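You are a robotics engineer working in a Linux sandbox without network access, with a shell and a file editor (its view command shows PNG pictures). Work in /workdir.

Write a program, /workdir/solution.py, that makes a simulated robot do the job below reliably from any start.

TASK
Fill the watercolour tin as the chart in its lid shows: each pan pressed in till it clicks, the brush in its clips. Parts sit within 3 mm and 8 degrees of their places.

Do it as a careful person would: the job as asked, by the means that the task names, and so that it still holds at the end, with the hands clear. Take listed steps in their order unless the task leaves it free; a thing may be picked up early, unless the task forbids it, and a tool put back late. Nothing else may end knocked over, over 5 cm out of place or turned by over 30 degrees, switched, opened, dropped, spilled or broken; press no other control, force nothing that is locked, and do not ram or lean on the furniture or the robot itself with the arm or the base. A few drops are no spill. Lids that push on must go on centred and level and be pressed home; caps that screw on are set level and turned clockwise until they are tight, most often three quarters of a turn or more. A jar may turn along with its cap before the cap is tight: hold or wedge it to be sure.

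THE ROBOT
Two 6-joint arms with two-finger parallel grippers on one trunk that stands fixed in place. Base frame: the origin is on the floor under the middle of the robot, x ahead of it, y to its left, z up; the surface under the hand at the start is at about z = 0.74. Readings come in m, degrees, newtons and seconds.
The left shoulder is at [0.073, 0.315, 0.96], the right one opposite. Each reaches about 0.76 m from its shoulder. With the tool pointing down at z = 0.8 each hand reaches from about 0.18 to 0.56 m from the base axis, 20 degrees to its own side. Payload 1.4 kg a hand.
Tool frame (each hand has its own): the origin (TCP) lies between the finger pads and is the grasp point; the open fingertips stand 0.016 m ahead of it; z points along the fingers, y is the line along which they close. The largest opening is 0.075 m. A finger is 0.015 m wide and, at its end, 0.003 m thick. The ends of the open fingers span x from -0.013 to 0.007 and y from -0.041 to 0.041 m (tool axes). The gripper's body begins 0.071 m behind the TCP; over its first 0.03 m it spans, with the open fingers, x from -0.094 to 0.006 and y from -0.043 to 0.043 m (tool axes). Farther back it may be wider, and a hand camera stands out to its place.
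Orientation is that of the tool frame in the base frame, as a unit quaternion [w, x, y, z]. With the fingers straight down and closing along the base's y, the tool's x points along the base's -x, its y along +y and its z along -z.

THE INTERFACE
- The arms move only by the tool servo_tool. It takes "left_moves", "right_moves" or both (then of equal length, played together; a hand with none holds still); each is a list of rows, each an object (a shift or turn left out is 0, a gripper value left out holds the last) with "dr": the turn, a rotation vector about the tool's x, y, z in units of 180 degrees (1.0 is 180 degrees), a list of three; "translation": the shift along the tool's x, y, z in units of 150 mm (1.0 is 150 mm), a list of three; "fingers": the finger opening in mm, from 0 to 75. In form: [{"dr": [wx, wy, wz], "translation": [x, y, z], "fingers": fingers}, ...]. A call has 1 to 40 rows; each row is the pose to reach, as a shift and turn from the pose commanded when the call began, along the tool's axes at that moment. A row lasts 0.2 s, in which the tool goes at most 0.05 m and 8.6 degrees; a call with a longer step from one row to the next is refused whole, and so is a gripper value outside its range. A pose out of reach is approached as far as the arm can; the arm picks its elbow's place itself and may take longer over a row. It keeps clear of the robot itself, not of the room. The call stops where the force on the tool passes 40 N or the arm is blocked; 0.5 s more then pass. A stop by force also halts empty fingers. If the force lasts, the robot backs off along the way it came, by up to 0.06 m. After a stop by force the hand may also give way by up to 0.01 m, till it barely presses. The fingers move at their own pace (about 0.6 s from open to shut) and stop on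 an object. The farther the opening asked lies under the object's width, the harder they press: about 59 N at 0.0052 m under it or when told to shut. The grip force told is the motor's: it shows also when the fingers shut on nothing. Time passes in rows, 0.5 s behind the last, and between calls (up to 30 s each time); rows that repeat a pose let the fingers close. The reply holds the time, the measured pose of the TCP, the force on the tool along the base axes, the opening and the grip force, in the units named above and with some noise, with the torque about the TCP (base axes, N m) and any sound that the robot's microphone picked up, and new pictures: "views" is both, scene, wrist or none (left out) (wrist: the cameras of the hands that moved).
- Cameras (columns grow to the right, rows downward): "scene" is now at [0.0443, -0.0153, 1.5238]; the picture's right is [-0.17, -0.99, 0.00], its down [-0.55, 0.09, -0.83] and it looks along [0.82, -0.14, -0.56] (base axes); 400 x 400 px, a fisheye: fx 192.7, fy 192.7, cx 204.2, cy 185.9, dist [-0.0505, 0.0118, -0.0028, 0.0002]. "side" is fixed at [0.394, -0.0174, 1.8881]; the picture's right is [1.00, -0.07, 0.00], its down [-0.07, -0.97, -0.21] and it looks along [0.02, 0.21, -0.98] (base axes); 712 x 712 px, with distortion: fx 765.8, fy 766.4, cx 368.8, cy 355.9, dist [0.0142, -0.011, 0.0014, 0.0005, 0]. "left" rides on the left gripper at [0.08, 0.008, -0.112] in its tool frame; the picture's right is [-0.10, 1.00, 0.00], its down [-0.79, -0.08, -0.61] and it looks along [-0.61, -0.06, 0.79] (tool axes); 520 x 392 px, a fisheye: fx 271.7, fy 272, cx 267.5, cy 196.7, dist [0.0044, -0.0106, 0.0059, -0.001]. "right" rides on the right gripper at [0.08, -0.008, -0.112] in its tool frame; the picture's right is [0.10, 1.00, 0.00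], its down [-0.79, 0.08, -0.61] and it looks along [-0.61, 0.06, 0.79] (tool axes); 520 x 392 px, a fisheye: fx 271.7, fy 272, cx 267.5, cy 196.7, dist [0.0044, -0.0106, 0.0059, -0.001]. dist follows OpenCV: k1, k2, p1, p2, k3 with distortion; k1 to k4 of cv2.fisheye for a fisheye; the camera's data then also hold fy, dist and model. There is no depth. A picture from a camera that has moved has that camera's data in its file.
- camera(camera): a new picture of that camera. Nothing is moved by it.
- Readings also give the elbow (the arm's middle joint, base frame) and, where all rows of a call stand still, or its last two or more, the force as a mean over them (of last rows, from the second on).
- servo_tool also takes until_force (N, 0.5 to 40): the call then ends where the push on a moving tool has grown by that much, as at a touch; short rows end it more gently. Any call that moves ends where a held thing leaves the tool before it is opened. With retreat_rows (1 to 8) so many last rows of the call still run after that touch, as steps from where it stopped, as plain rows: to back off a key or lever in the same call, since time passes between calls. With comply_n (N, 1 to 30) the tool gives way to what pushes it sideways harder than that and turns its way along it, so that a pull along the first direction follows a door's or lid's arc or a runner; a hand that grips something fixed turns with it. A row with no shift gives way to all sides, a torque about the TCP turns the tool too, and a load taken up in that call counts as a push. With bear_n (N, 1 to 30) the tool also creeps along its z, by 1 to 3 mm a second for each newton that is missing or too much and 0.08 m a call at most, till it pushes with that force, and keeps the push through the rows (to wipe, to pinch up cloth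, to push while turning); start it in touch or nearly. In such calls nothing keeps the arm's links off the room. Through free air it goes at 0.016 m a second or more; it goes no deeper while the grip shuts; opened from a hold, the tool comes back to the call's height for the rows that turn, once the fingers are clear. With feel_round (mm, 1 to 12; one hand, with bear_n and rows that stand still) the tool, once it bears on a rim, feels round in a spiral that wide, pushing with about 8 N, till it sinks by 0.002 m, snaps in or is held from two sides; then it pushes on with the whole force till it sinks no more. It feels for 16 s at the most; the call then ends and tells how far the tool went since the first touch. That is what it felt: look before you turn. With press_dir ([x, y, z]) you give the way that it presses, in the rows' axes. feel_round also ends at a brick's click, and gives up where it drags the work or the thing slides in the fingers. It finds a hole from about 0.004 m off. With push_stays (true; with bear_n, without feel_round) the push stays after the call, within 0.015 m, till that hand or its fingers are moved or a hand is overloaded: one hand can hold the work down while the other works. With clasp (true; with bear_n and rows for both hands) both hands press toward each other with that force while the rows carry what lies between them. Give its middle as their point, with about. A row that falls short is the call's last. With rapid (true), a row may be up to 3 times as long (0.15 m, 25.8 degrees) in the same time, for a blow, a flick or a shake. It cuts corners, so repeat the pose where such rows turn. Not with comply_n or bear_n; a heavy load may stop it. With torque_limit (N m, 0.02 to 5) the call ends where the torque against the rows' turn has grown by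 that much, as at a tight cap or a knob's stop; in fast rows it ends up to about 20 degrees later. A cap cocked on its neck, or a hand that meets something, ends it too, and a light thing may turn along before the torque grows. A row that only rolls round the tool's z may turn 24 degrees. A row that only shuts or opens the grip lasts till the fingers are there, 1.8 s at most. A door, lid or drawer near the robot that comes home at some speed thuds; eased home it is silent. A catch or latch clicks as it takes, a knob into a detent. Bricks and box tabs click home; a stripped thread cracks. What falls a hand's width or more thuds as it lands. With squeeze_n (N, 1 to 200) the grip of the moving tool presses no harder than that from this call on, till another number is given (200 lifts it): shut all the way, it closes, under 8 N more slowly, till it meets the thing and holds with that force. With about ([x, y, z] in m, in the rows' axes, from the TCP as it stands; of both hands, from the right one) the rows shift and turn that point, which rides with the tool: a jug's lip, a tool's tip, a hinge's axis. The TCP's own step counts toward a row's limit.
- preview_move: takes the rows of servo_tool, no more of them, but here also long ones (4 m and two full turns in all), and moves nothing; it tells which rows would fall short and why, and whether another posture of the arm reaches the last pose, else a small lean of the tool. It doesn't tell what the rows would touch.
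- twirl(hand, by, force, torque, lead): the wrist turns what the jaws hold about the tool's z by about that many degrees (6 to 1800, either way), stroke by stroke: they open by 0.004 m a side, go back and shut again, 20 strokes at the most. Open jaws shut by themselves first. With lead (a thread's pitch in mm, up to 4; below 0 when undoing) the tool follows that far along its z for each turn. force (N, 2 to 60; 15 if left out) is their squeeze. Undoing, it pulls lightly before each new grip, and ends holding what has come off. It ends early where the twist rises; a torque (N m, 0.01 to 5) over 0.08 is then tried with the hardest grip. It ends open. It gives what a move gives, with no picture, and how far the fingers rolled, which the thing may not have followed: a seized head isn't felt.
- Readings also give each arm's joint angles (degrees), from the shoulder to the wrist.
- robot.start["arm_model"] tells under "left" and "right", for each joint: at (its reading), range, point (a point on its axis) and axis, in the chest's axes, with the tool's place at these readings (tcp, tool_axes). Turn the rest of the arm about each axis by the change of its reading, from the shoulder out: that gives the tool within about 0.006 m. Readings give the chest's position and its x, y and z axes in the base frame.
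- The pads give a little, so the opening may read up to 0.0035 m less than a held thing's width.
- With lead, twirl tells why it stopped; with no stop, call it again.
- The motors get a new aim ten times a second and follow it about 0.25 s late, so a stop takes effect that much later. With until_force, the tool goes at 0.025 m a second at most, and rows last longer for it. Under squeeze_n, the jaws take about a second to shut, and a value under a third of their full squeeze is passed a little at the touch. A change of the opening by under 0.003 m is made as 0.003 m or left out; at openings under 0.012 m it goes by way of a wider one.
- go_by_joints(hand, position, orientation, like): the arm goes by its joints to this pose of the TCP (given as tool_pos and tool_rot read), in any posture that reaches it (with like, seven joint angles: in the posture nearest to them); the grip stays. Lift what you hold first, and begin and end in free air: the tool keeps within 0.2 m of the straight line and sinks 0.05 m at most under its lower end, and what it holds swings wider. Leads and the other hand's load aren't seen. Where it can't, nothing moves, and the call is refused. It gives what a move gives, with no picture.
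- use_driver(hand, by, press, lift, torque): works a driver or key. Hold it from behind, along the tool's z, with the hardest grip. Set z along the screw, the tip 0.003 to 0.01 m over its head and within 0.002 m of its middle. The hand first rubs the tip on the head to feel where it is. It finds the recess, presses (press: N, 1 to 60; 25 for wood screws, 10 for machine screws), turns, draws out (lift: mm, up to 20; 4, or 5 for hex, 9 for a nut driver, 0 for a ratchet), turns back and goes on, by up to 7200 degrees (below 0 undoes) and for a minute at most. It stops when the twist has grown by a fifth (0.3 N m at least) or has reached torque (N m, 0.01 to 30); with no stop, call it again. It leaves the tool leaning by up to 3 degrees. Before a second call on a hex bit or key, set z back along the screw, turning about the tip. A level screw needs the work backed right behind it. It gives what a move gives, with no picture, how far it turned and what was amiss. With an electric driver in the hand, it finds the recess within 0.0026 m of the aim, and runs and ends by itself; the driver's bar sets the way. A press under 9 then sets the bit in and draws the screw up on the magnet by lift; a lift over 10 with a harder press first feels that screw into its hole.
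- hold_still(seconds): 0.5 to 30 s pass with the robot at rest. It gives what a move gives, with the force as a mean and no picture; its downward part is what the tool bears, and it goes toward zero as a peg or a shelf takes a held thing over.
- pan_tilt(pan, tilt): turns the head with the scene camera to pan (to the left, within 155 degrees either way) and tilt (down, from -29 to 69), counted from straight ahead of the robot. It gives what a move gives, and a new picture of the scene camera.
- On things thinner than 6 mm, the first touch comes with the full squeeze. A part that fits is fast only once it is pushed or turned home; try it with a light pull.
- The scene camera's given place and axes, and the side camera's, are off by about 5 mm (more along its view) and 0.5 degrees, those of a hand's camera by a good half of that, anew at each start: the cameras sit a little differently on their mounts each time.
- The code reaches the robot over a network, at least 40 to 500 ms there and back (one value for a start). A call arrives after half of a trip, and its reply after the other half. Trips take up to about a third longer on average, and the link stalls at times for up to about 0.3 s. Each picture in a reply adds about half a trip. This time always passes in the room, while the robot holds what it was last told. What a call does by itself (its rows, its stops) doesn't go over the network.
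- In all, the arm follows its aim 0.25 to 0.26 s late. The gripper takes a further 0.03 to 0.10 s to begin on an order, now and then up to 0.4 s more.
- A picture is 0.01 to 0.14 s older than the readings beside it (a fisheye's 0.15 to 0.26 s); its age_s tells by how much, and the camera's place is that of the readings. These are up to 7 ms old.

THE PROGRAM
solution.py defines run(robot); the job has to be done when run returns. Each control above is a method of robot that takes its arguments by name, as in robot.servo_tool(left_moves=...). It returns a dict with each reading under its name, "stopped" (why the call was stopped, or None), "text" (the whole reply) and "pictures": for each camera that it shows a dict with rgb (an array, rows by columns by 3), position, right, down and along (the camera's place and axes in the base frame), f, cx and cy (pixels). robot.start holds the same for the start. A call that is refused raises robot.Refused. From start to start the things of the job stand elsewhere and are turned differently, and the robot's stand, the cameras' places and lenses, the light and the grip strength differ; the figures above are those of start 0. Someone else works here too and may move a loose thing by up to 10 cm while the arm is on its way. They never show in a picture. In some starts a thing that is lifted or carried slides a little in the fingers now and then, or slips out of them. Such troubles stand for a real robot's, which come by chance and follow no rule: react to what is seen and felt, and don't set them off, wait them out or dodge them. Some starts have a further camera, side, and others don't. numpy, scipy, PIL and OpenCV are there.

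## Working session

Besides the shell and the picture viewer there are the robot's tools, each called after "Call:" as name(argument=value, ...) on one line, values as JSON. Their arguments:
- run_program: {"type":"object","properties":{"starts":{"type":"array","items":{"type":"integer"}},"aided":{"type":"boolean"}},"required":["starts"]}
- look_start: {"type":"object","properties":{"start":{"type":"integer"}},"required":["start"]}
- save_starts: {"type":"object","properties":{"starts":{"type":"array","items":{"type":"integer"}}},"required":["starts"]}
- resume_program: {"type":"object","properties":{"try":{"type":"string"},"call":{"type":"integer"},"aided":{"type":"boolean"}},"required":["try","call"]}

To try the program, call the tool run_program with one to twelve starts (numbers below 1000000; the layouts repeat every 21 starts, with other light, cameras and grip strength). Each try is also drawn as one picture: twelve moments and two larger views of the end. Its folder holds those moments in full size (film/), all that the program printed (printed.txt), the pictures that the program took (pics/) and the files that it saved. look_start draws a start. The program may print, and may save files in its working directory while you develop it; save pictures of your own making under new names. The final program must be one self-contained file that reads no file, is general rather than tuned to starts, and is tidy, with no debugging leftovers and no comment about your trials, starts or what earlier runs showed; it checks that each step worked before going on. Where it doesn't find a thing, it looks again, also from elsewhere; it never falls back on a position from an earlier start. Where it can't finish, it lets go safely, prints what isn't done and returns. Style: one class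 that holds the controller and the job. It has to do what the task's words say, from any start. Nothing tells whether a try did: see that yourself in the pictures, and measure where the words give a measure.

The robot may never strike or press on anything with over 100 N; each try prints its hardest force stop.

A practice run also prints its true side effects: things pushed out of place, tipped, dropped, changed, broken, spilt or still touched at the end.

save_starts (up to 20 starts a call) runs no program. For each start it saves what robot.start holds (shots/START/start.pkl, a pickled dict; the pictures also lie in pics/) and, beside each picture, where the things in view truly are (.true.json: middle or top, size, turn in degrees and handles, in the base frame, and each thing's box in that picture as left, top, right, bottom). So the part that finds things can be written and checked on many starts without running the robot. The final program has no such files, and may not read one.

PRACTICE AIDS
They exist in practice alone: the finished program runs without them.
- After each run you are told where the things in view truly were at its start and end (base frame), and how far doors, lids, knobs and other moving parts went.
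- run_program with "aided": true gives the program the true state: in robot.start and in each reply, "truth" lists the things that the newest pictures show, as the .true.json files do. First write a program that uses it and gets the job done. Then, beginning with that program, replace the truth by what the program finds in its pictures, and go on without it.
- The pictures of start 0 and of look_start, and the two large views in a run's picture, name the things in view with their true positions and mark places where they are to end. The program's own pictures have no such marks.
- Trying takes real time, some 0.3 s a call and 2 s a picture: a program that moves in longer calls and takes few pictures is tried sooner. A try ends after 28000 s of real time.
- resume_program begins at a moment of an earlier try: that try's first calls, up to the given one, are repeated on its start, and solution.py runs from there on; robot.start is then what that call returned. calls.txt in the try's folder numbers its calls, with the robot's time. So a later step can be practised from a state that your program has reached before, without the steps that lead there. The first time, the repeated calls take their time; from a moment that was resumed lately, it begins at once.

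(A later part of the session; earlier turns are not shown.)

```bash
cd /workdir; cat dev/p3.py
```

```text
from p2 import *


# ---------------------------------------------------------------- colours

# Each material: its colour beside the table's wood, and its spread in saturation, hue and brightness.
MATERIALS = {
    "yellow": ((267, 219, 52), (0.09, 0.02, 0.25)),
    "orange": ((252, 148, 76), (0.075, 0.017, 0.15)),
    "red": ((220, 68, 60), (0.1, 0.025, 0.25)),
    "purple": ((125, 76, 154), (0.065, 0.025, 0.3)),
    "blue": ((66, 87, 170), (0.1, 0.025, 0.3)),
    "green": ((60, 137, 70), (0.1, 0.035, 0.3)),
    "brown": ((153, 95, 62), (0.055, 0.013, 0.17)),
    "black": ((62, 57, 50), (0.06, 0.025, 0.3)),
    "pink": ((266, 163, 188), (0.035, 0.018, 0.22)),
    "turquoise": ((62, 160, 150), (0.09, 0.025, 0.33)),
    "white": ((185, 171, 150), (0.05, 0.014, 0.33)),
    "wood": ((199, 160, 108), (0.028, 0.013, 0.35)),
}
NAMES = list(MATERIALS)
BLACK, WHITE, WOOD = map(NAMES.index, ("black", "white", "wood"))
SHADES, SPREADS = (np.array(column, np.float32) for column in zip(*MATERIALS.values()))
GROUND_LIGHT = {WOOD: SHADES[WOOD].sum(), WHITE: 600}
WORK_AREA = np.array([(0.26, -0.4), (0.66, 0.5)])


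def tone(rgb):
    """Chroma (a complex number) and brightness of colours."""
    r, g, b = np.moveaxis(np.maximum(rgb, 0) + 8, -1, 0)
    return (r - g + 1j * (r + g - 2 * b) / 1.732) / (r + g + b), np.log(np.maximum(np.maximum(r, g), b))


def unlikeness(rgb):
    """How unlike each material colours are, as a negative log likelihood."""
    (chroma, level), (own_chroma, own_level) = tone(rgb[..., None, :]), tone(SHADES)
    off = (chroma - own_chroma) * (np.abs(own_chroma) / own_chroma)
    level = level - own_level
    level[..., BLACK] = np.maximum(level[..., BLACK], 0)
    square = (off.real / SPREADS[:, 0]) ** 2 + (off.imag / SPREADS[:, 1]) ** 2 + (level / SPREADS[:, 2]) ** 2
    return 5 * np.log1p(square / 7) + np.log(SPREADS.prod(1) / SPREADS[WOOD].prod())


def classify(view):
    """Add to the view the gain that gives the wood its usual colour, and each pixel's odds for each material."""
    points = grid(*np.linspace(*WORK_AREA, 50).T, [TABLE])
    uv = project(view, points)
    seen = in_sight(view, uv)
    near = np.argsort(norm(points[seen] - place(view.pose)))[:1200]
    colours = sample(view.rgb, uv[seen][near]).astype(np.float32)
    warm = colours[colours[:, 0] > 1.45 * colours[:, 2] + 10]
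    view.gain = SHADES[WOOD] / np.median(warm, 0) if len(warm) > 20 else np.ones(3, np.float32)
    likely = np.exp(-unlikeness(cv2.GaussianBlur(view.rgb * view.gain, (0, 0), 0.7)))
    view.odds = (255 * likely / (likely.sum(-1, keepdims=True) + 1e-4)).astype(np.uint8)


def evidence(view, materials):
    """A map from -1 to 1 of whether a pixel shows one of the materials; 0 where the view is masked."""
    return (view.odds[..., materials].sum(-1, dtype=np.float32) / 127.5 - 1) * view.free


def far_edge(view):
    """How far ahead the table's wood ends."""
    ahead = np.arange(0.45, 0.75, 0.003)
    wood = sample(evidence(view, [WOOD]), project(view, grid(ahead, np.arange(-0.4, 0.45, 0.01), [TABLE])))
    wood = wood.reshape(len(ahead), -1).mean(1)
    return ahead[np.argmin(np.convolve(wood, [1, 1, 1, 0, -1, -1, -1], "valid")) + 3]


def cabinet_end(view, edge):
    """How far to the right the cabinet behind the table may reach."""
    across = np.arange(-0.4, 0.45, 0.01)
    wood = sample(evidence(view, [WOOD]), project(view, grid(edge + np.arange(0.015, 0.046, 0.005), across, [CABINET_TOP])))
    return across[np.argmax(wood.reshape(-1, len(across)).mean(0) > 0)] - 0.04


def paint_costs(view, poses):
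    """How much worse than the best one each paint explains the patch at each pose, lit like the white beside it."""
    spots = grid((-0.004, 0, 0.004), (-0.003, 0, 0.003), [0])
    uv = project(view, apply(poses[:, None] @ shift([(0, 0, 0), (0, -0.0235, 0)]), spots))
    patch, white = np.median(sample(view.rgb, uv), 2).swapaxes(0, 1) * view.gain
    costs = unlikeness(patch * (225 / white.mean(1, keepdims=True).clip(110, 280)))[:, :WHITE]
    return np.minimum(costs - costs.min(1, keepdims=True), 8) * in_sight(view, uv).all((1, 2))[:, None]


def search_tin(view, edge, count=4):
    """The poses on the table, short of its far edge, at which a tin would best explain the colours in the view, best first."""
    border = lambda x, y, z: np.vstack([grid(np.linspace(-x, x, 9), (-y, y), [z]),
                                        grid((-x, x), np.linspace(-y, y, 5)[1:-1], [z])])
    outside = border(0.113, 0.056, 0.006)
    parts = [grid(np.linspace(-0.092, 0.092, 8), (-0.035, -0.018, 0.034), [FLOOR]),
             grid(WELL_X, [WELL_Y], [FLOOR]), border(0.1015, 0.0445, 0.012), outside[outside[:, 1] < 0.05],
             apply(CARD, grid(np.linspace(-0.09, 0.09, 7), (0.015, 0.033, 0.08), [0])), place(SQUARES)]
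    solid, paint = list(range(WOOD)), list(range(WHITE))
    maps = {side: [evidence(view, m) for m in materials] for side, materials in (
        (True, ([WHITE], solid, solid, [WOOD], [WHITE], paint)),
        (False, ([WHITE, BLACK], solid, solid, [WOOD], [BLACK], [BLACK])))}

    def score(places, blur):
        poses = shift(places * (1, 1, 0) + TABLE * UP) @ spin(2, places[:, 2])
        card = poses @ CARD
        facing = (unit(place(view.pose) - place(card)) * card[:, :3, 2]).sum(1)
        sums = np.zeros((len(parts), len(places)))
        for side, images in maps.items():
            these = (facing > 0) == side
            seen = (inverse(view.pose) @ poses[these]).astype(np.float32)
            for row, points, image in zip(sums, parts, images):
                row[these] = sample(cv2.GaussianBlur(image, (0, 0), blur), pixels(view, apply(seen, points))).sum(1)
        return poses, sums[:4].sum(0) + sums[4:].sum(0) * np.minimum(2 * np.abs(facing), 1)

    per_metre = view.focal[0] / (place(view.pose)[2] - TABLE)
    places = grid(np.arange(0.28, 0.63, 0.016), np.arange(-0.28, 0.29, 0.016), np.arange(0, 360, 12) * DEG)
    places = places[places[:, 0] + 0.103 * np.abs(np.cos(places[:, 2])) + 0.046 * np.abs(np.sin(places[:, 2])) < edge]
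    total, best = score(places, 0.005 * per_metre)[1], []
    for _ in range(count):
        at = places[total.argmax()]
        total[(norm(places[:, :2] - at[:2]) < 0.05) & (np.cos(places[:, 2] - at[2]) > 0.7)] = -np.inf
        for size in (0.005, 0.0025, 0.0012):
            around = at + grid(*[range(-3, 4)] * 3) * (size, size, 10 * size)
            poses, near = score(around, 0.5 * size * per_metre)
            at = around[near.argmax()]
        best.append((near.max(), poses[near.argmax()]))
    return [pose for _, pose in sorted(best, key=lambda item: -item[0])]


# ---------------------------------------------------------------- the pans

PAN = np.array([0.0095, 0.015, 0.006])
BOARD = 0.008
CORNERS = grid((-1, 1), (-1, 1), (-1, 1))
FACES = np.array([[0, 1, 3, 2], [4, 6, 7, 5], [0, 4, 5, 1], [2, 3, 7, 6], [0, 2, 6, 4], [1, 5, 7, 3]])
PAN_BODY = CORNERS * (0.0094, 0.0149, 0.00525) - (0, 0, 0.00075)
PAN_PAINT = CORNERS * (0.0083, 0.0141, 0.00075) + (0, 0, 0.00525)
LEANS = np.array([(0, 0), (0, 20), (25, 0), (47, 0), (22, 16), (22, -16), (90, 0), (90, 18), (90, -18), (180, 0),
                  (0, 90)]) * DEG
ATTITUDES = (spin(2, np.arange(0, 360, 15) * DEG) @ (spin(0, LEANS[:, 1]) @ spin(1, LEANS[:, 0]))[:, None])


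def face_cover(corners, directions, blur):
    """How much each face of a box (corners in the camera's frame) covers each direction."""
    faces = corners[..., FACES, :]
    outward = np.cross(faces[..., 1, :] - faces[..., 0, :], faces[..., 2, :] - faces[..., 0, :])
    facing = (outward * faces[..., 0, :]).sum(-1) < 0
    borders = unit(np.cross(np.roll(faces[facing], -1, -2), faces[facing])) * (0.85 / blur)
    inside = np.tanh(borders.astype(np.float32) @ directions.T.astype(np.float32))
    covered = np.zeros(facing.shape + (len(directions),), np.float32)
    covered[facing] = np.maximum(inside[:, :2] + inside[:, 2:], 0).prod(1) / 4
    return covered


def pan_layers(poses, directions, blur):
    """How much the body's six faces, the paint's sides and the paint's top cover each direction."""
    body, paint = (face_cover(apply(poses, box), directions, blur) for box in (PAN_BODY, PAN_PAINT))
    body[:, 5] = np.maximum(body[:, 5] - paint.sum(1), 0)
    paint *= (np.maximum(1 - body.sum(1), 0) / np.maximum(paint.sum(1), 1e-3)).clip(0, 1)[:, None]
    return np.concatenate([body, paint[:, :4].sum(1, keepdims=True), paint[:, 5:]], 1)


def pan_patch(view, poses, image):
    """The pixels in and around pans (camera frame): directions, colours, and sectors for the background."""
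    outline = pixels(view, apply(poses, CORNERS * PAN)).reshape(-1, 2)
    mask = np.zeros_like(view.free)
    hull = cv2.convexHull(np.round(outline).astype(np.int32))
    cv2.fillConvexPoly(mask, hull, 1)
    cv2.polylines(mask, [hull], True, 1, 7)
    rows, columns = np.nonzero(mask & view.free)
    uv = np.stack([columns, rows], 1)
    bearing = np.arctan2(*(uv - outline.mean(0)).T) * 6 / np.pi
    sectors = np.maximum(1 - np.abs((bearing - np.arange(12)[:, None] + 6) % 12 - 6), 0)
    return rays(view, uv), image[rows, columns] * view.gain, sectors.astype(np.float32)


def draw_pan(patch, poses, blur):
    """Draw a pan at each pose, each face in the colour that fits best. Gives misfits, colours and areas."""
    directions, seen, sectors = patch
    layers = pan_layers(poses, directions, blur)
    layers = np.concatenate([layers, sectors * np.maximum(1 - layers.sum(1, keepdims=True), 0)], 1)
    colours = np.linalg.solve(layers @ layers.swapaxes(1, 2) + 0.01 * np.eye(20, dtype=np.float32), layers @ seen)
    return (layers.swapaxes(1, 2) @ colours - seen).reshape(len(poses), -1), colours, layers.sum(-1)


def fit_pan(view, guess, spread, blurs=(1.6, 0.6)):
    """The pose near the guess at which a drawn pan matches the picture; spread is along the pan's own axes."""
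    start = pose = inverse(view.pose) @ guess
    for blur in blurs:
        patch = pan_patch(view, pose, cv2.GaussianBlur(view.rgb, (0, 0), blur))
        if len(patch[0]) < 80:
            break
        x, _ = least_squares(lambda x: draw_pan(patch, pose @ twist(x), np.hypot(blur, 0.75) / view.focal[0])[0],
                             [2e-3] * 3 + [1e-4] * 3, spread, untwist(inverse(start) @ pose), 40.0)
        pose = pose @ twist(x)
    return view.pose @ pose


def straightness(view, image, pose):
    """For each face of a pan (camera frame), the share of its outline that shows as a straight edge; and its area."""
    uv = pixels(view, np.concatenate([apply(pose, PAN_BODY)[FACES[:5]], apply(pose, PAN_PAINT)[FACES[5:]]]))
    sides = np.roll(uv, -1, 1) - uv
    along = unit(sides)[:, :, None]
    across = along[..., ::-1] * (-1, 1)
    points = (uv[:, :, None] + sides[:, :, None] * np.linspace(0.2, 0.8, 6)[:, None]
              + across * np.linspace(-1, 1, 5).reshape(-1, 1, 1, 1, 1))
    rise, drift = (norm(sample(image, points + step) - sample(image, points - step)) for step in (across, along))
    shown = in_sight(view, points)
    shares = (np.clip(10 * (rise - 3 * drift), 0, 1) * shown).sum(-1) / (shown.sum(-1) + 0.5)
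    return shares.max(0).mean(1), np.maximum(sides[:, 0, 1] * sides[:, 1, 0] - sides[:, 0, 0] * sides[:, 1, 1], 0)


def judge_pans(view, poses):
    """Sightings of a pan at each pose: how badly it fits, how much of it shows and what its colour is."""
    levels = cv2.GaussianBlur(np.log(view.rgb * view.gain + 20), (0, 0), 0.7)
    seen = inverse(view.pose) @ poses
    patch = pan_patch(view, seen, cv2.GaussianBlur(view.rgb, (0, 0), 0.6))
    misfits, colours, areas = draw_pan(patch, seen, 0.95 / view.focal[0])
    plain = np.sum((patch[1] - patch[1].mean(0)) ** 2) + 1 if len(patch[1]) else 1
    sightings = []
    for pose, local, misfit, colour, area in zip(poses, seen, misfits, colours, areas + 1e-6):
        outline = cv2.convexHull(pixels(view, apply(local, CORNERS * PAN)).astype(np.float32))
        paint = area[6:8] @ colour[6:8] / area[6:8].sum()
        as_other = unlikeness(colour)
        bare_ground = (as_other[8:, view.ground] < as_other[8:].min(1) + 1.5) & (area[8:] > 0.5)
        light = np.quantile(colour[8:][bare_ground].sum(1), 0.8) / GROUND_LIGHT[view.ground] if bare_ground.any() else 1
        as_paint = unlikeness(paint / np.clip(light, 0.6, 1.4) ** 0.6)
        if as_paint.argmin() in (BLACK, WHITE):
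            rimmed = colour[5].sum() > 1.4 * paint.sum() and (pose[2, 2] > 0.5 or paint.max() < 55)
            as_paint[BLACK] = as_paint.min() + (0 if rimmed else 4)
        lit = np.outer(pose[2, :3], (-1, 1)).ravel() > 0.8
        as_body = np.where(lit, as_other[:6, WHITE], as_other[:6, [BLACK, WHITE]].min(1))
        stray = np.clip(as_body - as_other[:6, :WHITE].min(1), 0, 4) @ area[:6]
        bare = np.clip(as_paint[:WHITE].min() - as_paint.min(), 0, 4)
        _, axis, angle = resting(pose)
        unusual = (angle > DEG) + (axis == 1) + 2 * (pose[2, 2] < -0.5)
        misfit = np.sum(misfit ** 2) / plain * (1 + (stray + bare * area[6:8].sum()) / area[:8].sum())
        shares, sizes = straightness(view, levels, local)
        shares = shares[sizes >= 0.4 * sizes.max()]
        sightings.append(SimpleNamespace(
            view=view, pose=pose, misfit=misfit, cost=np.log(misfit + 0.003) + 0.17 * unusual, paint=area[6:8].sum(),
            shown=area[:8].sum() / cv2.contourArea(outline) / 0.9,
            alone=bare_ground @ area[8:] / area[8:].sum(), straight=shares.max(), boxy=shares.mean(),
            colour=np.minimum(as_paint[:WHITE] - as_paint[:WHITE].min(), 8)
            * np.clip(area[7] / 150 - 0.3, 0, 1) * (1 - bare / 4)))
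    return sightings


def resting(pose):
    """The pose turned so that the axis nearest to the vertical is vertical; that axis, and the angle turned."""
    axis = np.abs(pose[2, :3]).argmax()
    up = pose[:3, axis] * np.sign(pose[2, axis])
    angle = np.arccos(min(up[2], 1))
    turn = Rotation.from_rotvec(unit(np.cross(up, UP)) * angle).as_matrix()
    return frame(turn @ pose[:3, :3], place(pose)), axis, angle


def underside(pose):
    """How high above the table the lowest corner of a pan is."""
    return pose[2, 3] - np.abs(pose[2, :3]) @ PAN - TABLE


def refit_pan(view, pose, turn=0.2, lift=0.004):
    """Fit a pan from a pose, allowing for about this much turn and lift; one that lies flat stays so."""
    _, axis, angle = resting(pose)
    upward = np.arange(3) == axis
    return fit_pan(view, pose, np.r_[np.where(upward | (angle > DEG), turn, 1e-5), np.where(upward, lift, 0.004)])


def best_pan(view, guesses):
    """The best sighting from any of the guesses; in the tin, a pan most likely sits in a well."""
    fits = [fit_pan(view, guess, [0.2] * 3 + [0.004] * 3) for guess in guesses]
    best = min(judge_pans(view, np.array(fits)), key=lambda sighting: sighting.misfit).pose
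    starts = [best, resting(best)[0]] + [resting(fit)[0] for fit in fits if abs(fit[2, 0]) > 0.9][:1]
    if best[2, 2] < 0.5:
        line = unit(place(best) - place(view.pose))
        mirrored = frame((np.eye(3) - 2 * np.outer(line, line)) @ best[:3, :3] * (-1, 1, 1), place(best))
        starts.append(resting(mirrored)[0])
    starts += [start @ spin(1, np.pi) for start in starts if start[2, 2] < 0.5]
    fits = [refit_pan(view, start) for start in starts]
    fits = [fit for fit in fits if not DEG < resting(fit)[2] < (12 if view.ground == WOOD else 25) * DEG]
    wells = sorted(view.wells, key=lambda well: norm(project(view, place(well)) - project(view, place(best))))[:1]
    sightings = judge_pans(view, np.array(fits + wells))
    sightings[-1].cost -= 0.45 * len(wells)
    return min(sightings, key=lambda sighting: sighting.cost)


def is_pan(sighting):
    """Whether a sighting is of a pan rather than of a stain, a shadow or an edge."""
    if abs(sighting.pose[2, 3] - TABLE - 0.014) > 0.022:
        return False
    if sighting.view.ground == WHITE:
        return sighting.shown > 0.45 and sighting.paint > 40 and sighting.misfit < 0.4 and sighting.straight > 0.4
    straight = sighting.straight if sighting.colour.max() > 3 else sighting.boxy
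    return sighting.shown > 0.6 and sighting.alone > 0.4 and straight > 0.5 + 0.5 * sighting.misfit


def track_paint(view, guess, paint, spread):
    """Fit the outline of a pan's paint. Gives the pose and the number of edge points that fit."""
    rgb, tint = cv2.GaussianBlur(view.rgb * view.gain / SHADES[WHITE], (0, 0), 0.6), SHADES[paint] / SHADES[WHITE]
    pale = rgb.min(2)
    dull = pale if paint == BLACK else 1 - rgb @ unit(tint - tint.mean())
    start = pose = inverse(view.pose) @ guess
    half = PAN_PAINT[-1]
    for reach in (6, 3, 2, 1.5):
        eye, found = place(inverse(pose)), []
        for out in np.array([(1, 0, 0), (-1, 0, 0), (0, 1, 0), (0, -1, 0)]):
            middle = half * (out + UP) - 0.0005 * UP * (eye @ out > half @ np.abs(out))
            along = 0.85 * half * np.cross(UP, out)
            edges = edge_points([(middle - along, middle + along, out, 10)])
            uv, normals = edge_normals(view, pose, edges)
            offset, contrast = find_edges(pale if eye @ out > 0.04 else dull, uv, normals, reach)
            found.append((edges[0], uv + (offset[:, None] + 0.3) * normals, normals, contrast > 0.04))
        points, uv, normals, clear = map(np.concatenate, zip(*found))
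        clear &= in_sight(view, uv - 2.5 * normals)

        def residuals(x):
            return ((pixels(view, apply(pose @ twist(x), points)) - uv) * normals).sum(-1) * clear * 0.22

        x, _ = least_squares(residuals, [1e-4] * 3 + [1e-5] * 3, spread, untwist(inverse(start) @ pose), reach / 6)
        good = clear & (np.abs(residuals(x)) < 0.25)
        pose = pose @ twist(x)
    return SimpleNamespace(pose=view.pose @ pose, count=good.sum())


def turn_between(a, b):
    """The angle between two attitudes of a pan, which looks the same turned end for end."""
    return norm(untwist(inverse(a) @ b @ spin(2, [0, np.pi]))[:, :3]).min()


def fuse(sightings):
    """The attitude that suits the latest sightings best, at the point nearest to all their lines of sight."""
    sightings = sightings[-4:]
    attitudes = []
    for sighting in sorted(sightings, key=lambda s: norm(place(s.pose) - place(s.view.pose)) / s.shown ** 2):
        if all(turn_between(sighting.pose, other) > 9 * DEG for other in attitudes):
            attitudes.append(sighting.pose)
    options = [[s if turn_between(s.pose, attitude) < 9 * DEG else
                judge_pans(s.view, refit_pan(s.view, frame(attitude[:3, :3], place(s.pose)), 0.02)[None])[0]
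                for s in sightings] for attitude in attitudes]
    best = np.argmin([sum(s.cost for s in option) for option in options])
    weights, points = [], [place(s.pose) for s in options[best]]
    for s, point in zip(sightings, points):
        line = point - place(s.view.pose)
        weights.append(np.linalg.inv(np.eye(3) * (0.008 * norm(line)) ** 2 + np.outer(line, line) * (0.015 + 0.2 * s.misfit) ** 2))
    point = np.linalg.solve(sum(weights), sum(w @ p for w, p in zip(weights, points)))
    return frame(attitudes[best][:3, :3], point), options[best]


def guess_pans(view, point, paint_map, white_map):
    """For each way of lying, the pose near a point that covers most paint and white; the best few, with scores."""
    seen = inverse(view.pose) @ shift(point)
    step = 0.0016 * view.focal[0] / norm(place(seen))
    centre = pixels(view, place(seen))
    uv, moves = centre + step * grid(range(-12, 13), range(-12, 13)), step * grid(range(-5, 6), range(-5, 6))
    layers = pan_layers((seen @ ATTITUDES).reshape(-1, 4, 4), rays(view, uv), 0.4 * step / view.focal[0])
    scores = sum(part.sum(1) @ sample(image, uv + moves[:, None]).T
                 for part, image in ((layers[:, 6:], paint_map), (layers[:, :6], white_map))).reshape(len(LEANS), -1)
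    guesses = []
    for lean in np.argsort(-scores.max(1)):
        yaw, move = divmod(scores[lean].argmax(), len(moves))
        guesses.append((scores[lean].max(), shift(on_level(view, centre + moves[move], point[2])) @ ATTITUDES[lean, yaw]))
    return guesses


def on_level(view, uv, height):
    """The points at a height that show at pixels uv."""
    direction = rays(view, uv) @ view.pose[:3, :3].T
    return place(view.pose) + direction * ((height - place(view.pose)[2]) / np.minimum(direction[..., 2:], -1e-3))


def find_pans(view, wanted):
    """The pans that the view shows at the places for which wanted(points) holds."""
    white_map = np.clip(evidence(view, [WHITE]), -0.6, 1 if view.ground == WOOD else 0.1)
    seeds = []
    for k in view.sought:
        blob = cv2.GaussianBlur(view.odds[..., k] * view.free / np.float32(255), (0, 0), 4)
        rows, columns = np.nonzero((blob > (0.35 if view.ground == WOOD or k == BLACK else 0.15)) & (blob >= cv2.dilate(blob, np.ones((15, 15)))))
        points = on_level(view, np.stack([columns, rows], 1), TABLE + 0.015)
        near = wanted(points) & (norm(points - place(view.pose)) < 0.36)
        seeds += [(k, point) for point in points[near]]
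    found = []
    for k, point in seeds:
        if any(norm(point - place(pan.pose)) < 0.014 for pan in found):
            continue
        guesses = guess_pans(view, point - 0.005 * UP, evidence(view, [k] if k < WHITE else list(range(WHITE))), white_map)
        if guesses[0][0] < (45 if view.ground == WOOD else 15) or any(norm(place(guesses[0][1]) - place(pan.pose)) < 0.008 for pan in found):
            continue
        pan = best_pan(view, [pose for _, pose in guesses[:3]])
        if is_pan(pan) and all(norm(place(pan.pose) - place(other.pose)) > 0.012 for other in found):
            found.append(pan)
    return found


# ---------------------------------------------------------------- the brush

BRUSH = np.array([0.066, 0.0045, 0.0045])
FERRULE = 0.036
# The heights at which the brush can lie: on the table, on a board or in the clips, and on its rests.
BRUSH_LEVELS = TABLE + np.array([0.0045, 0.0123, 0.022])


def track_brush(view, guess, spread):
    """Fit the red handle's outline. Gives the pose (x to the tip), and the numbers of side points and ends that fit."""
    image = cv2.GaussianBlur(view.rgb @ (view.gain * np.float32([1, -1.35, 0])) + 100, (0, 0), 0.7)
    start = pose = inverse(view.pose) @ guess
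    along = np.linspace(-0.062, FERRULE - 0.003, 25)
    radius = np.interp(along, (-0.066, -0.048), (0.0028, 0.0042))
    for reach in (8, 5, 3, 2, 1.5):
        eye = place(inverse(pose))
        near = unit(eye * (0, 1, 1))
        side, x = np.cross((1, 0, 0), near), np.eye(3)[0]
        edges = [(a * x + s * r * side, x, -s * side) for a, r in zip(along, radius) for s in (-1, 1)]
        for s in (-0.001, 0, 0.001):
            edges += [(-0.066 * x + np.sign(eye[0] + 0.066) * 0.0027 * near + s * side, side, x),
                      (FERRULE * x + 0.004 * near + s * side, side, -x)]
        edges = np.array(edges).transpose(1, 0, 2)
        uv, normals = edge_normals(view, pose, edges)
        offset, contrast = find_edges(image, uv, normals, reach)
        clear = in_sight(view, uv + 2 * normals) & in_sight(view, uv - 2 * normals) & (contrast > 0.04)

        def residuals(step):
            moved = pixels(view, apply(pose @ twist(step), edges[0])) - uv
            return ((moved * normals).sum(-1) - offset) * clear

        step, _ = least_squares(residuals, [1e-4] * 3 + [1e-5] * 3, spread, untwist(inverse(start) @ pose), reach / 2)
        good = clear & (np.abs(residuals(step)) < 1.2)
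        pose = pose @ twist(step)
    return SimpleNamespace(pose=view.pose @ pose, sides=good[:50].sum(), ends=int(good[50::2].any()) + int(good[51::2].any()))


def refit_brush(view, pose):
    """Fit the brush from a pose, at the nearest height at which it can lie."""
    line = place(pose) - place(view.pose)
    level = BRUSH_LEVELS[np.abs(BRUSH_LEVELS - pose[2, 3]).argmin()]
    return track_brush(view, shift(line * (level - pose[2, 3]) / line[2]) @ pose, (1e-5, 1e-5, 0.1, 0.006, 0.006, 0.001))


def find_brush(view, wanted):
    """The brush, if the view shows all its handle at a place for which wanted(points) holds."""
    red = evidence(view, [NAMES.index("red")])
    rows, columns = np.nonzero(red[::3, ::3] > 0)
    seeds = on_level(view, 3 * np.stack([columns, rows], 1), TABLE + 0.015)
    seeds = seeds[wanted(seeds) & (norm(seeds - place(view.pose)) < 0.36)]
    if not len(seeds):
        return None
    poses = (shift(seeds)[:, None] @ spin(2, np.arange(0, 360, 4) * DEG)).reshape(-1, 4, 4)
    seen = (inverse(view.pose) @ poses).astype(np.float32)
    parts = ((grid(np.linspace(-0.06, 0.032, 12), (-0.002, 0.002), [0]), red),
             (grid(np.linspace(-0.055, 0.03, 5), (-0.009, 0.009), [0]), -red),
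             (grid((-0.074, 0.043), [0, 0], [0]), -red), (grid((0.042, 0.048), [0], [0]), evidence(view, [WHITE])))
    scores = sum(sample(image, pixels(view, apply(seen, points))).sum(1) for points, image in parts)
    spread = (1e-5, 1e-5, 0.1, 0.01, 0.01, 0.01)
    ways = track_brush(view, poses[scores.argmax()], spread).pose @ [np.eye(4), shift((FERRULE - BRUSH[0], 0, 0)) @ spin(2, np.pi)]
    head = project(view, apply(ways, grid(np.linspace(0.04, 0.06, 11), (-0.007, 0, 0.007), [0]))).reshape(2, -1, 3, 2)
    colours = sample(view.rgb, head).astype(float)
    contrast = (norm(colours - colours[:, :, 1:2])[..., ::2].min(2) * in_sight(view, head).all(2)).sum(1)
    fit = refit_brush(view, track_brush(view, ways[contrast.argmax()], spread).pose)
    return fit if scores.max() > 20 and fit.sides > 40 and fit.ends == 2 and contrast.max() > 1.5 * contrast.min() else None
```

```bash
cd /workdir; cat dev/p1.py dev/p2.py
```

```text
from copy import copy
from types import SimpleNamespace

import cv2
import numpy as np
from scipy.optimize import linear_sum_assignment
from scipy.spatial.transform import Rotation

DEG = np.pi / 180
UP = np.array([0.0, 0.0, 1.0])
TABLE, CABINET_TOP = 0.74, 0.852
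SAFE_HEIGHT = 0.872


# ---------------------------------------------------------------- geometry

def frame(rotation=np.eye(3), origin=(0, 0, 0)):
    """Homogeneous transform(s) from rotation(s) and origin(s)."""
    rotation, origin = np.asarray(rotation, float), np.asarray(origin, float)
    T = np.zeros(np.broadcast_shapes(rotation.shape[:-2], origin.shape[:-1]) + (4, 4))
    T[..., :3, :3], T[..., :3, 3], T[..., 3, 3] = rotation, origin, 1
    return T


def shift(origin):
    return frame(origin=origin)


def spin(axis, angle):
    """Rotation(s) about a coordinate axis."""
    angle = np.asarray(angle, float)
    T = np.tile(np.eye(4), angle.shape + (1, 1))
    i, j = (axis + 1) % 3, (axis + 2) % 3
    T[..., i, i] = T[..., j, j] = np.cos(angle)
    T[..., j, i], T[..., i, j] = np.sin(angle), -np.sin(angle)
    return T


def twist(x):
    """Transform(s) from six numbers: a rotation vector and a shift."""
    x = np.asarray(x, float)
    turns = Rotation.from_rotvec(x[..., :3].reshape(-1, 3)).as_matrix()
    return frame(turns.reshape(x.shape[:-1] + (3, 3)), x[..., 3:])


def untwist(T):
    turns = Rotation.from_matrix(T[..., :3, :3].reshape(-1, 3, 3)).as_rotvec()
    return np.concatenate([turns.reshape(T.shape[:-2] + (3,)), T[..., :3, 3]], -1)


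def inverse(T):
    back = np.swapaxes(T[..., :3, :3], -1, -2)
    return frame(back, -(back @ T[..., :3, 3:])[..., 0])


def apply(T, points):
    """Points (n, 3) through transform(s) T."""
    return np.asarray(points, float) @ np.swapaxes(T[..., :3, :3], -1, -2) + T[..., None, :3, 3]


def place(T):
    return T[..., :3, 3]


def norm(v):
    return np.linalg.norm(v, axis=-1)


def unit(v):
    return v / (norm(v)[..., None] + 1e-12)


def grid(*axes):
    """All combinations of the values given, one a row."""
    return np.stack(np.meshgrid(*axes, indexing="ij"), -1).reshape(-1, len(axes)).astype(float)


# ---------------------------------------------------------------- the arms

DOWN = frame(np.diag([-1, 1, -1]))
SHOULDER = {"left": (0.06, 0.3, 0), "right": (0.06, -0.3, 0)}
JOINT_SIGN = {"left": np.array([-1, 1, 1, 1, 1, 1]), "right": np.array([1, 1, 1, 1, -1, -1])}
JOINT_ZERO = np.array([0, 0, 90, 90, 90, 0])
JOINT_LOW = np.array([-100, -88, -64, -178, -88, -118]) * DEG
JOINT_HIGH = np.array([100, 118, 85, -2, 88, 118]) * DEG
STIFFNESS = np.array([80, 80, 80, 10, 10, 10])
PLAY = np.array([0.2, 0.05, 0.03, 0.13, 0.15, 0.09]) * DEG
DEAD_BAND = np.array([0.4, 1.3, 0.8, 1.0, 0.8, 0.8]) * DEG
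RUN_UP = np.array([0, 0, 0, -0.8, 0.7, 0.7]) * DEG
FINEST_STEP = np.array([0.3, 0.2, 1, 0.09, 0.12, 0.3]) * DEG
HIP, UPPER_ARM, FOREARM, WRIST_DROP = 0.02, 0.264, (0.245, 0, 0.06), 0.074
WRIST_TO_TOOL = (0.044, 0, 0.1664)
STRAIGHT_ELBOW = -np.arctan2(FOREARM[0], FOREARM[2])
FINGERTIP = np.array([(0.0065, 0, 0.016), (-0.004, 0, 0.016)])


def forward(base, q):
    """Tool pose(s) for joint angles q."""
    T = base @ spin(2, q[..., 0]) @ shift((HIP, 0, 0)) @ spin(1, q[..., 1]) @ shift((0, 0, UPPER_ARM))
    T = T @ spin(1, q[..., 2]) @ shift(FOREARM) @ spin(1, q[..., 3]) @ shift((0, 0, -WRIST_DROP))
    return T @ spin(0, q[..., 4]) @ spin(2, q[..., 5]) @ DOWN @ shift(WRIST_TO_TOOL)


def backward(base, T):
    """Joint angles for tool pose(s) T; out of reach, the elbow lies beyond its limit."""
    wrist = inverse(base) @ T @ shift(np.negative(WRIST_TO_TOOL)) @ DOWN
    x, y, z = np.moveaxis(place(wrist), -1, 0)
    swing = np.arctan2(y, x)
    M = spin(2, -swing) @ wrist
    lean = np.arctan2(M[..., 0, 2], M[..., 2, 2])
    out, z = np.hypot(x, y) - HIP + WRIST_DROP * np.sin(lean), z + WRIST_DROP * np.cos(lean)
    fore = np.hypot(FOREARM[0], FOREARM[2])
    bend = np.arccos(np.clip((out ** 2 + z ** 2 - UPPER_ARM ** 2 - fore ** 2) / (2 * UPPER_ARM * fore), -1, 1))
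    lift = np.arctan2(out, z) - np.arctan2(fore * np.sin(bend), UPPER_ARM + fore * np.cos(bend))
    elbow = bend + STRAIGHT_ELBOW
    return np.stack([swing, lift, elbow, lean - lift - elbow, -np.arcsin(np.clip(M[..., 1, 2], -1, 1)),
                     np.arctan2(M[..., 1, 0], M[..., 1, 1])], -1)


def stretched(q, distance):
    """Joint angles that move the wrist this much farther from the shoulder."""
    half = (q[..., 2] - STRAIGHT_ELBOW) / 2
    change = np.arccos(np.minimum(np.cos(half) + distance / (2 * UPPER_ARM), 1)) - half
    return q + change[..., None] * (0, -0.98, 2, -1.02, 0, 0)


def shortfall(q, offset):
    """How much of an offset of the arm's base the wrist loses as the elbow nears full stretch."""
    half = (q[..., 2] - STRAIGHT_ELBOW) / 2
    along = np.sin(q[..., 1] + half) * (offset[..., 0] * np.cos(q[..., 0]) + offset[..., 1] * np.sin(q[..., 0]))
    return along ** 2 * np.cos(half) / (3.5 * UPPER_ARM * np.sin(half) ** 2 + 0.002)


def leeway(q):
    """How far joint angles stay from their limits."""
    return np.minimum(q - JOINT_LOW, JOINT_HIGH - q).min(-1)


def rise(q, height):
    """Joint angles that lift the hand almost straight up, by turning the shoulder against the wrist."""
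    wrist = 1j * UPPER_ARM * np.exp(-1j * q[..., 1]) + complex(*FOREARM[::2]) * np.exp(-1j * (q[..., 1] + q[..., 2]))
    angle = np.arcsin(np.clip((wrist.imag + height) / np.abs(wrist), -0.9, 0.9)) - np.angle(wrist)
    return np.clip(q + angle[..., None] * (0, -1, 0, 1, 0, 0), JOINT_LOW + 3 * DEG, JOINT_HIGH - 3 * DEG)


def usual_lag(q):
    """How far each joint's aim lies from the joint while it turns backwards (first row) and forwards."""
    reach = norm(place(forward(np.eye(4), q))[:2])
    return (np.outer((-1, 1), (0.6, 0.9 + 2.1 * reach, 0.85, 1.35, 1.3, 1.0)) - (0, 0.35, 0.3, 0, 0, 0)) * DEG


def jacobian(base, q):
    """How the tool point moves with each joint."""
    points = place(forward(base, q[..., None, :] + np.vstack([np.zeros(6), 1e-5 * np.eye(6)])))
    return np.swapaxes(points[..., 1:, :] - points[..., :1, :], -1, -2) / 1e-5


def hand_balls(gap):
    """The hand as balls in the tool frame: centres and radii."""
    balls = []
    for z in (0.016, 0.011, 0.004, -0.005, -0.016, -0.03, -0.045, -0.06):
        thick = np.interp(-z, (-0.016, 0.01, 0.05), (0.0025, 0.0065, 0.02))
        back = z - 0.02
        for x in np.linspace(back + thick / 2, 0.0065 - thick / 2, 3 if z > 0.01 else 5):
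            balls += [(x, side * (gap + thick) / 2, z - thick / 2, thick / 2 + 0.0004) for side in (-1, 1)]
    for z in np.arange(-0.058, 0, 0.006):
        outer = gap / 2 + np.interp(-z, (-0.016, 0.011, 0.04, 0.065), (0.0029, 0.0077, 0.0195, 0.008)) - 0.002
        balls += [(x, side * outer, z, 0.002) for x in (z - 0.019, 0.005) for side in (-1, 1)]
    balls += [(-0.097, y, -0.066, 0.01) for y in (-0.033, -0.011, 0.011, 0.033)]
    balls += [(x, y, -0.088, 0.019) for x in (-0.078, -0.055, -0.032, -0.009) for y in (-0.03, 0, 0.03)]
    balls += [(-0.044, 0, -0.125, 0.052), (-0.044, 0, -0.19, 0.06), (0.02, 0, -0.125, 0.012),
              (0.05, 0, -0.125, 0.012), (0.087, 0, -0.121, 0.024)]
    return np.array(balls)


def clearance(poses, balls, boxes):
    """The distance from each ball, carried at each pose, to the nearest of the boxes (pose, half size)."""
    centres = apply(poses, balls[:, :3])
    least = np.full(centres.shape[:-1], np.inf)
    for pose, half in boxes:
        outside = np.abs(apply(inverse(pose), centres)) - half
        least = np.minimum(least, norm(np.maximum(outside, 0)))
    return least - balls[:, 3]


def pinches(yaws, pitches, depth):
    """Tool poses that pinch a thing at its middle from above, the fingertips reaching down to z = depth."""
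    yaw, pitch = grid(yaws, pitches).T * DEG
    tools = spin(2, yaw) @ DOWN @ spin(1, -pitch) @ shift(np.outer(np.sin(pitch).clip(-0.3, 0.6), (-0.008, 0, 0)) - (-0.0005, 0, 0.0135))
    tips = apply(tools, FINGERTIP)[..., 2].min(1)
    return shift(np.outer(depth - tips, UP)) @ tools


def pokes(yaws, pitches, height):
    """Tool poses that put the lowest part of the fingertips on a thing's middle, at z = height."""
    yaw, pitch = grid(yaws, pitches).T * DEG
    tips = np.outer(np.clip(pitch / (10 * DEG), -1, 1), (0.005, 0, 0)) + (0.001, 0, 0.016)
    return shift(height * UP) @ spin(2, yaw) @ DOWN @ spin(1, -pitch) @ shift(-tips)


LID = shift((0, 0.046, 0.013)) @ spin(0, 68 * DEG)


def tin_boxes(tin, lid):
    """The tin's tray and lid as boxes, the lid this far from wide open."""
    return [(tin @ shift((0, 0, 0.0065)), np.array([0.103, 0.0465, 0.0065])),
            (tin @ LID @ spin(0, lid) @ shift((0, 0.047, -0.004)), np.array([0.103, 0.047, 0.005]))]
from p1 import *


# ---------------------------------------------------------------- pictures

LINEAR = ((np.arange(256) / 255) ** 2.2).astype(np.float32)
CAMERA_MOUNT = {"left": twist((-0.4966, -0.5474, 1.6017, 0.0801, 0.0078, -0.1108)),
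                "right": twist((-0.5338, -0.4838, 1.4155, 0.08, -0.0079, -0.1115))}


def make_view(picture, pose):
    """A fisheye picture with its lens, its pose and the mask of pixels that show the room."""
    rgb = np.asarray(picture["rgb"], np.uint8)
    view = SimpleNamespace(rgb=rgb, pose=pose, focal=np.array([picture["f"], picture["fy"]]),
                           centre=np.array([picture["cx"], picture["cy"]]), dist=picture["dist"],
                           free=np.zeros(rgb.shape[:2], np.uint8))
    view.free[2:-2, 2:-2] = 1
    rows, columns = np.indices(rgb.shape[:2])
    view.free[np.hypot(columns - view.centre[0], rows - view.centre[1]) > 1.02 * view.focal[0]] = 0
    return view


def lens(view, angle):
    square = angle ** 2
    return 1 + square * np.polyval(view.dist[3::-1], square)


def pixels(view, points):
    """Where points given in the camera's frame show."""
    radius = np.hypot(points[..., 0], points[..., 1]) + 1e-12
    angle = np.minimum(np.arctan2(radius, points[..., 2]), 1.5)
    return points[..., :2] * (angle * lens(view, angle) / radius)[..., None] * view.focal + view.centre


def rays(view, uv):
    """The directions of pixels in the camera's frame."""
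    m = (uv - view.centre) / view.focal
    radius = angle = norm(m) + 1e-12
    for _ in range(5):
        angle = radius / lens(view, angle)
    return np.concatenate([m * (np.sin(angle) / radius)[..., None], np.cos(angle)[..., None]], -1)


def project(view, points):
    """Where points given in the base frame show."""
    return pixels(view, (points - place(view.pose)) @ view.pose[:3, :3])


def sample(image, uv, method=cv2.INTER_LINEAR):
    """The image at pixels uv (any shape); zero outside it."""
    flat = uv.reshape(-1, 2).astype(np.float32)
    padded = np.resize(flat, (len(flat) // 512 + 1, 512, 2))
    values = cv2.remap(image, padded, None, method).reshape((-1,) + image.shape[2:])
    return values[:len(flat)].reshape(uv.shape[:-1] + image.shape[2:])


def in_sight(view, uv):
    return sample(view.free, uv, cv2.INTER_NEAREST) > 0


def cover(view, points, grow=0):
    """Take the outline of points (camera frame) out of the view's free pixels."""
    hull = cv2.convexHull(np.round(pixels(view, points)).astype(np.int32))
    cv2.fillConvexPoly(view.free, hull, 0)
    cv2.polylines(view.free, [hull], True, 0, 1 + 2 * grow)


def cover_boxes(view, boxes):
    """Mask boxes (pose in the base frame, half size)."""
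    for pose, half in boxes:
        cover(view, apply(inverse(view.pose) @ pose, grid(*[np.linspace(-h, h, 2 + int(h / 0.02)) for h in half])), 1)


def cover_hand(view, mount, gap):
    """Mask the fingers and the gripper's body."""
    for side in (-1, 1):
        outline = [(x, side * (gap / 2 + y), z) for z, thick in ((0.016, 0.0025), (-0.01, 0.0075), (-0.058, 0.028))
                   for x in (z - 0.02, 0.0065) for y in (0, thick)]
        cover(view, apply(inverse(mount), outline[:8]), 2)
        cover(view, apply(inverse(mount), outline[4:]), 2)
    cover(view, apply(inverse(mount), grid((-0.094, 0.008), (-0.06, 0, 0.06), (-0.066, -0.1))), 4)


def hidden(eye, points, boxes):
    """Which points lie behind one of the boxes as seen from the eye."""
    behind = np.zeros(len(points), bool)
    for pose, half in boxes:
        start, ends = apply(inverse(pose), [eye])[0], apply(inverse(pose), points)
        times = (np.array([-half, half])[:, None] - start) / (ends - start + 1e-12)
        enter, leave = times.min(0).max(-1), times.max(0).min(-1)
        behind |= (enter < leave) & (enter < 0.995) & (leave > 0)
    return behind


def find_edges(image, uv, normals, reach):
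    """The offset along each normal to the steepest rise of the image, and the rise's contrast."""
    steps = np.arange(-reach - 1.5, reach + 1.6, 0.5)
    along = normals[:, ::-1] * (-1, 1)
    lines = uv[:, None, None] + normals[:, None, None] * steps[:, None, None] + along[:, None, None] * [[-1], [0], [1]]
    profile = sample(image, lines, cv2.INTER_CUBIC).mean(2)
    rise, steps = profile[:, 2:] - profile[:, :-2], steps[1:-1]
    row = np.arange(len(uv))
    k = (rise * np.exp(-0.5 * (steps / reach) ** 2))[:, 2:-2].argmax(1) + 2
    before, peak, after = rise[row, k - 1], rise[row, k], rise[row, k + 1]
    offset = np.clip(0.5 * (before - after) / np.minimum(before - 2 * peak + after, -1e-9), -1, 1)
    return steps[k] + 0.5 * offset, peak / (profile[row, k + 1] + 0.01)


def edge_normals(view, pose, edges):
    """Pixels of edge points (point, tangent, bright side), and normals towards the bright side."""
    uv, ahead, bright = pixels(view, apply(pose, edges[0] + 1e-4 * np.array([0 * edges[1], edges[1], edges[2]])))
    normals = unit((ahead - uv)[:, ::-1] * (-1, 1))
    return uv, normals * np.sign(((bright - uv) * normals).sum(-1))[:, None]


def edge_points(segments):
    """Points, tangents and bright sides along segments (start, end, bright side, count)."""
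    rows = [(np.add(a, np.subtract(b, a) * (i + 0.5) / n), unit(np.subtract(b, a)), side)
            for a, b, side, n in segments for i in range(n)]
    return np.array(rows, float).transpose(1, 0, 2)


def least_squares(residuals, steps, spread, offset=0.0, scale=1.0, rounds=3):
    """Robust Gauss-Newton about zero, with a prior of the given spread about -offset."""
    x = np.zeros(len(steps))
    for _ in range(rounds):
        r = residuals(x + np.vstack([np.zeros(len(x)), np.diag(steps)]))
        slopes = (r[1:] - r[0]) / np.reshape(steps, (-1, 1))
        weighted = slopes / (scale ** 2 + r[0] ** 2)
        stiffness = weighted @ slopes.T + np.diag(1 / np.square(spread))
        tries = x - np.outer([0.5, 1, 2, 4], np.linalg.solve(stiffness, weighted @ r[0] + (x + offset) / np.square(spread)))
        costs = np.log1p((residuals(tries) / scale) ** 2).sum(1) + norm((tries + offset) / spread) ** 2
        x = tries[costs.argmin()]
    return x, stiffness


# ---------------------------------------------------------------- the tin

FLOOR, WELL_Y, WELL_PITCH, CLIP_Y = 0.0054, 0.0085, 0.022, -0.03
WELL_X = (np.arange(8) - 3.5) * WELL_PITCH
CARD = LID @ shift((0, 0, -0.0059))
SQUARES = CARD @ shift(grid(WELL_X, [0.056], [0]))
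WELLS = shift(grid(WELL_X, [WELL_Y], [0.011]))
CLIPS = shift((0, CLIP_Y, 0.012))
PAN_ROW = (shift((0, WELL_Y, 0.011)), np.array([0.088, 0.016, 0.007]))


def tin_edges(eye, lid):
    """The tin's borders between black and white that show from the eye (tin frame)."""
    tray, card, hinge = [], [], LID @ spin(0, lid)
    for s in (-1, 1):
        z = FLOOR if s * eye[0] < 0.1 else 0.013
        tray.append(((s * 0.1001, -0.037, z), (s * 0.1001, 0.037, z), (-s, 0, 0), 18))
        z = FLOOR if s * eye[1] < 0.043 else 0.013
        tray.append(((-0.094, s * 0.043, z), (0.094, s * 0.043, z), (0, -s, 0), 32))
        if s * eye[0] < 0.1:
            tray.append(((s * 0.103, -0.037, 0.013), (s * 0.103, 0.037, 0.013), (s, 0, 0), 8))
        if s * eye[0] < 0.09:
            card.append(((s * 0.0979, 0.012, 0), (s * 0.0979, 0.08, 0), (-s, 0, 0), 10))
        for x in WELL_X:
            u = 0.056 + s * 0.0159
            card.append(((x + s * 0.0097, 0.043, 0), (x + s * 0.0097, 0.069, 0), (s, 0, 0), 4))
            card.append(((x - 0.007, u, 0), (x + 0.007, u, 0), (0, s, 0), 3))
    if eye[1] < 0.043:
        tray.append(((-0.094, -0.0463, 0.013), (0.094, -0.0463, 0.013), (0, -1, 0), 16))
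    card.append(((-0.09, 0.0077, 0), (0.09, 0.0077, 0), (0, 1, 0), 16))
    edges = edge_points(tray)
    edges = edges[:, ~hidden(eye, edges[0], [PAN_ROW, (hinge @ shift((0, 0.052, -0.004)), np.array([0.106, 0.046, 0.008]))])]
    if unit(eye - place(SQUARES[3])) @ hinge[:3, 2] > 0.2:
        chart = edge_points(card) @ hinge[:3, :3].T
        chart[0] += place(hinge @ inverse(LID) @ CARD)
        edges = np.concatenate([edges, chart[:, ~hidden(eye, chart[0], [PAN_ROW])]], 1)
    return edges


def fit_tin(view, image, guess, angle):
    """Fit the tin's pose and its lid's angle. The fit is good if most edges match, and sure if those of an end do too."""
    start = pose = inverse(view.pose) @ guess
    lid = angle
    for reach in (7, 5, 3, 2, 1.5):
        edges = tin_edges(place(inverse(pose)), lid)
        uv, normals = edge_normals(view, pose, edges)
        shown = in_sight(view, uv) & in_sight(view, uv + 3 * normals) & in_sight(view, uv - 3 * normals)
        if shown.sum() < 30:
            return SimpleNamespace(pose=guess, shown=0, count=0, score=0, good=False, sure=False)
        points, uv, normals = edges[0, shown], uv[shown], normals[shown]
        offset, contrast = find_edges(image, uv, normals, reach)
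        clear, swing = contrast > 0.12, np.cross((1, 0, 0), points - place(LID)) * (points[:, 2:] > 0.015)

        def residuals(x):
            moved = pixels(view, apply(pose @ twist(x[..., :6]), points + x[..., 6:, None] * swing)) - uv
            return ((moved * normals).sum(-1) - offset + 0.1)[..., clear]

        x, stiffness = least_squares(residuals, [1e-4] * 3 + [1e-5] * 3 + [1e-4], [0.03] * 3 + [0.01] * 3 + [0.02],
                                     np.r_[untwist(inverse(start) @ pose), lid - angle], reach / 4)
        misses = np.abs(residuals(x))
        pose, lid = pose @ twist(x[:6]), lid + x[6]
    good, ends = misses < 0.7, np.abs(points[:, 0]) > 0.1
    fit = SimpleNamespace(pose=view.pose @ pose, lid=lid, shown=len(points), count=good.sum(), stiffness=stiffness)
    fit.score = (np.sqrt(contrast[clear]) * np.exp(-(misses / 0.7) ** 2)).sum()
    fit.good = fit.count > max(0.6 * fit.shown, 40)
    fit.sure = fit.good and good[ends[clear]].sum() > max(0.5 * ends.sum(), 5)
    return fit


def track_tin(view, guess, lid):
    """The best fit of the tin from a guess, and from around that if not all edges match at once."""
    image = cv2.GaussianBlur(LINEAR[view.rgb.min(2)], (0, 0), 0.7)
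    fit = fit_tin(view, image, guess, lid)
    if fit.count < 0.88 * fit.shown:
        others = [fit_tin(view, image, guess @ shift(step), lid) for step in grid((-0.004, 0, 0.004), (-0.003, 0, 0.003), [0])]
        fit = max(others, key=lambda other: other.score + 2 * (other.score == fit.score))
    return fit


# ---------------------------------------------------------------- the fingers

def finger_edges(gap):
    """The fingers' outline as their own camera sees it (tool frame)."""
    segments = []
    for s in (-1, 1):
        outer, inner = np.array([[(6.5, 2.9, 16), (6.5, 7.7, -11.2), (6.8, 19.5, -40)],
                                 [(-6.6, 0, 16), (-27.3, 0.5, -10), (-46.7, 2.1, -30)]]) * (1e-3, s * 1e-3, 1e-3)
        tip = np.array([(0.0065, s * 0.0009, 0.016), (0.0065, s * 0.002, 0.016)])
        for line, side, count in ((outer, (0, s, 0), 8), (inner, (0, -s, 0), 6), (tip, (0, 0, 1), 3)):
            line = line + (0, s * gap / 2, 0)
            segments += [(a, b, side, count) for a, b in zip(line, line[1:])]
    return edge_points(segments)


def fit_mount(views, nominal):
    """Where the camera sits on the hand, from views of the fingers at different openings; and the share that fits."""
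    images = [cv2.GaussianBlur(LINEAR[view.rgb].mean(2), (0, 0), 0.7) for view in views]
    start = pose = inverse(nominal)
    for reach in (7, 5, 3, 2, 1.5, 1.5):
        found = []
        for view, image in zip(views, images):
            edges = finger_edges(view.gap)
            uv, normals = edge_normals(view, pose, edges)
            offset, contrast = find_edges(image, uv, normals, reach)
            found.append((edges[0], uv + offset[:, None] * normals, normals, contrast > 0.2))
        points, uv, normals, clear = map(np.concatenate, zip(*found))

        def residuals(x):
            return ((pixels(views[0], apply(twist(x) @ pose, points)) - uv) * normals).sum(-1)[..., clear]

        x, _ = least_squares(residuals, [1e-4] * 3 + [1e-5] * 3, [0.005] * 3 + [0.002, 0.002, 0.003],
                             untwist(pose @ inverse(start)), reach / 5)
        share = (np.abs(residuals(x)) < 0.4).sum() / len(points)
        pose = twist(x) @ pose
    return inverse(pose), share
```

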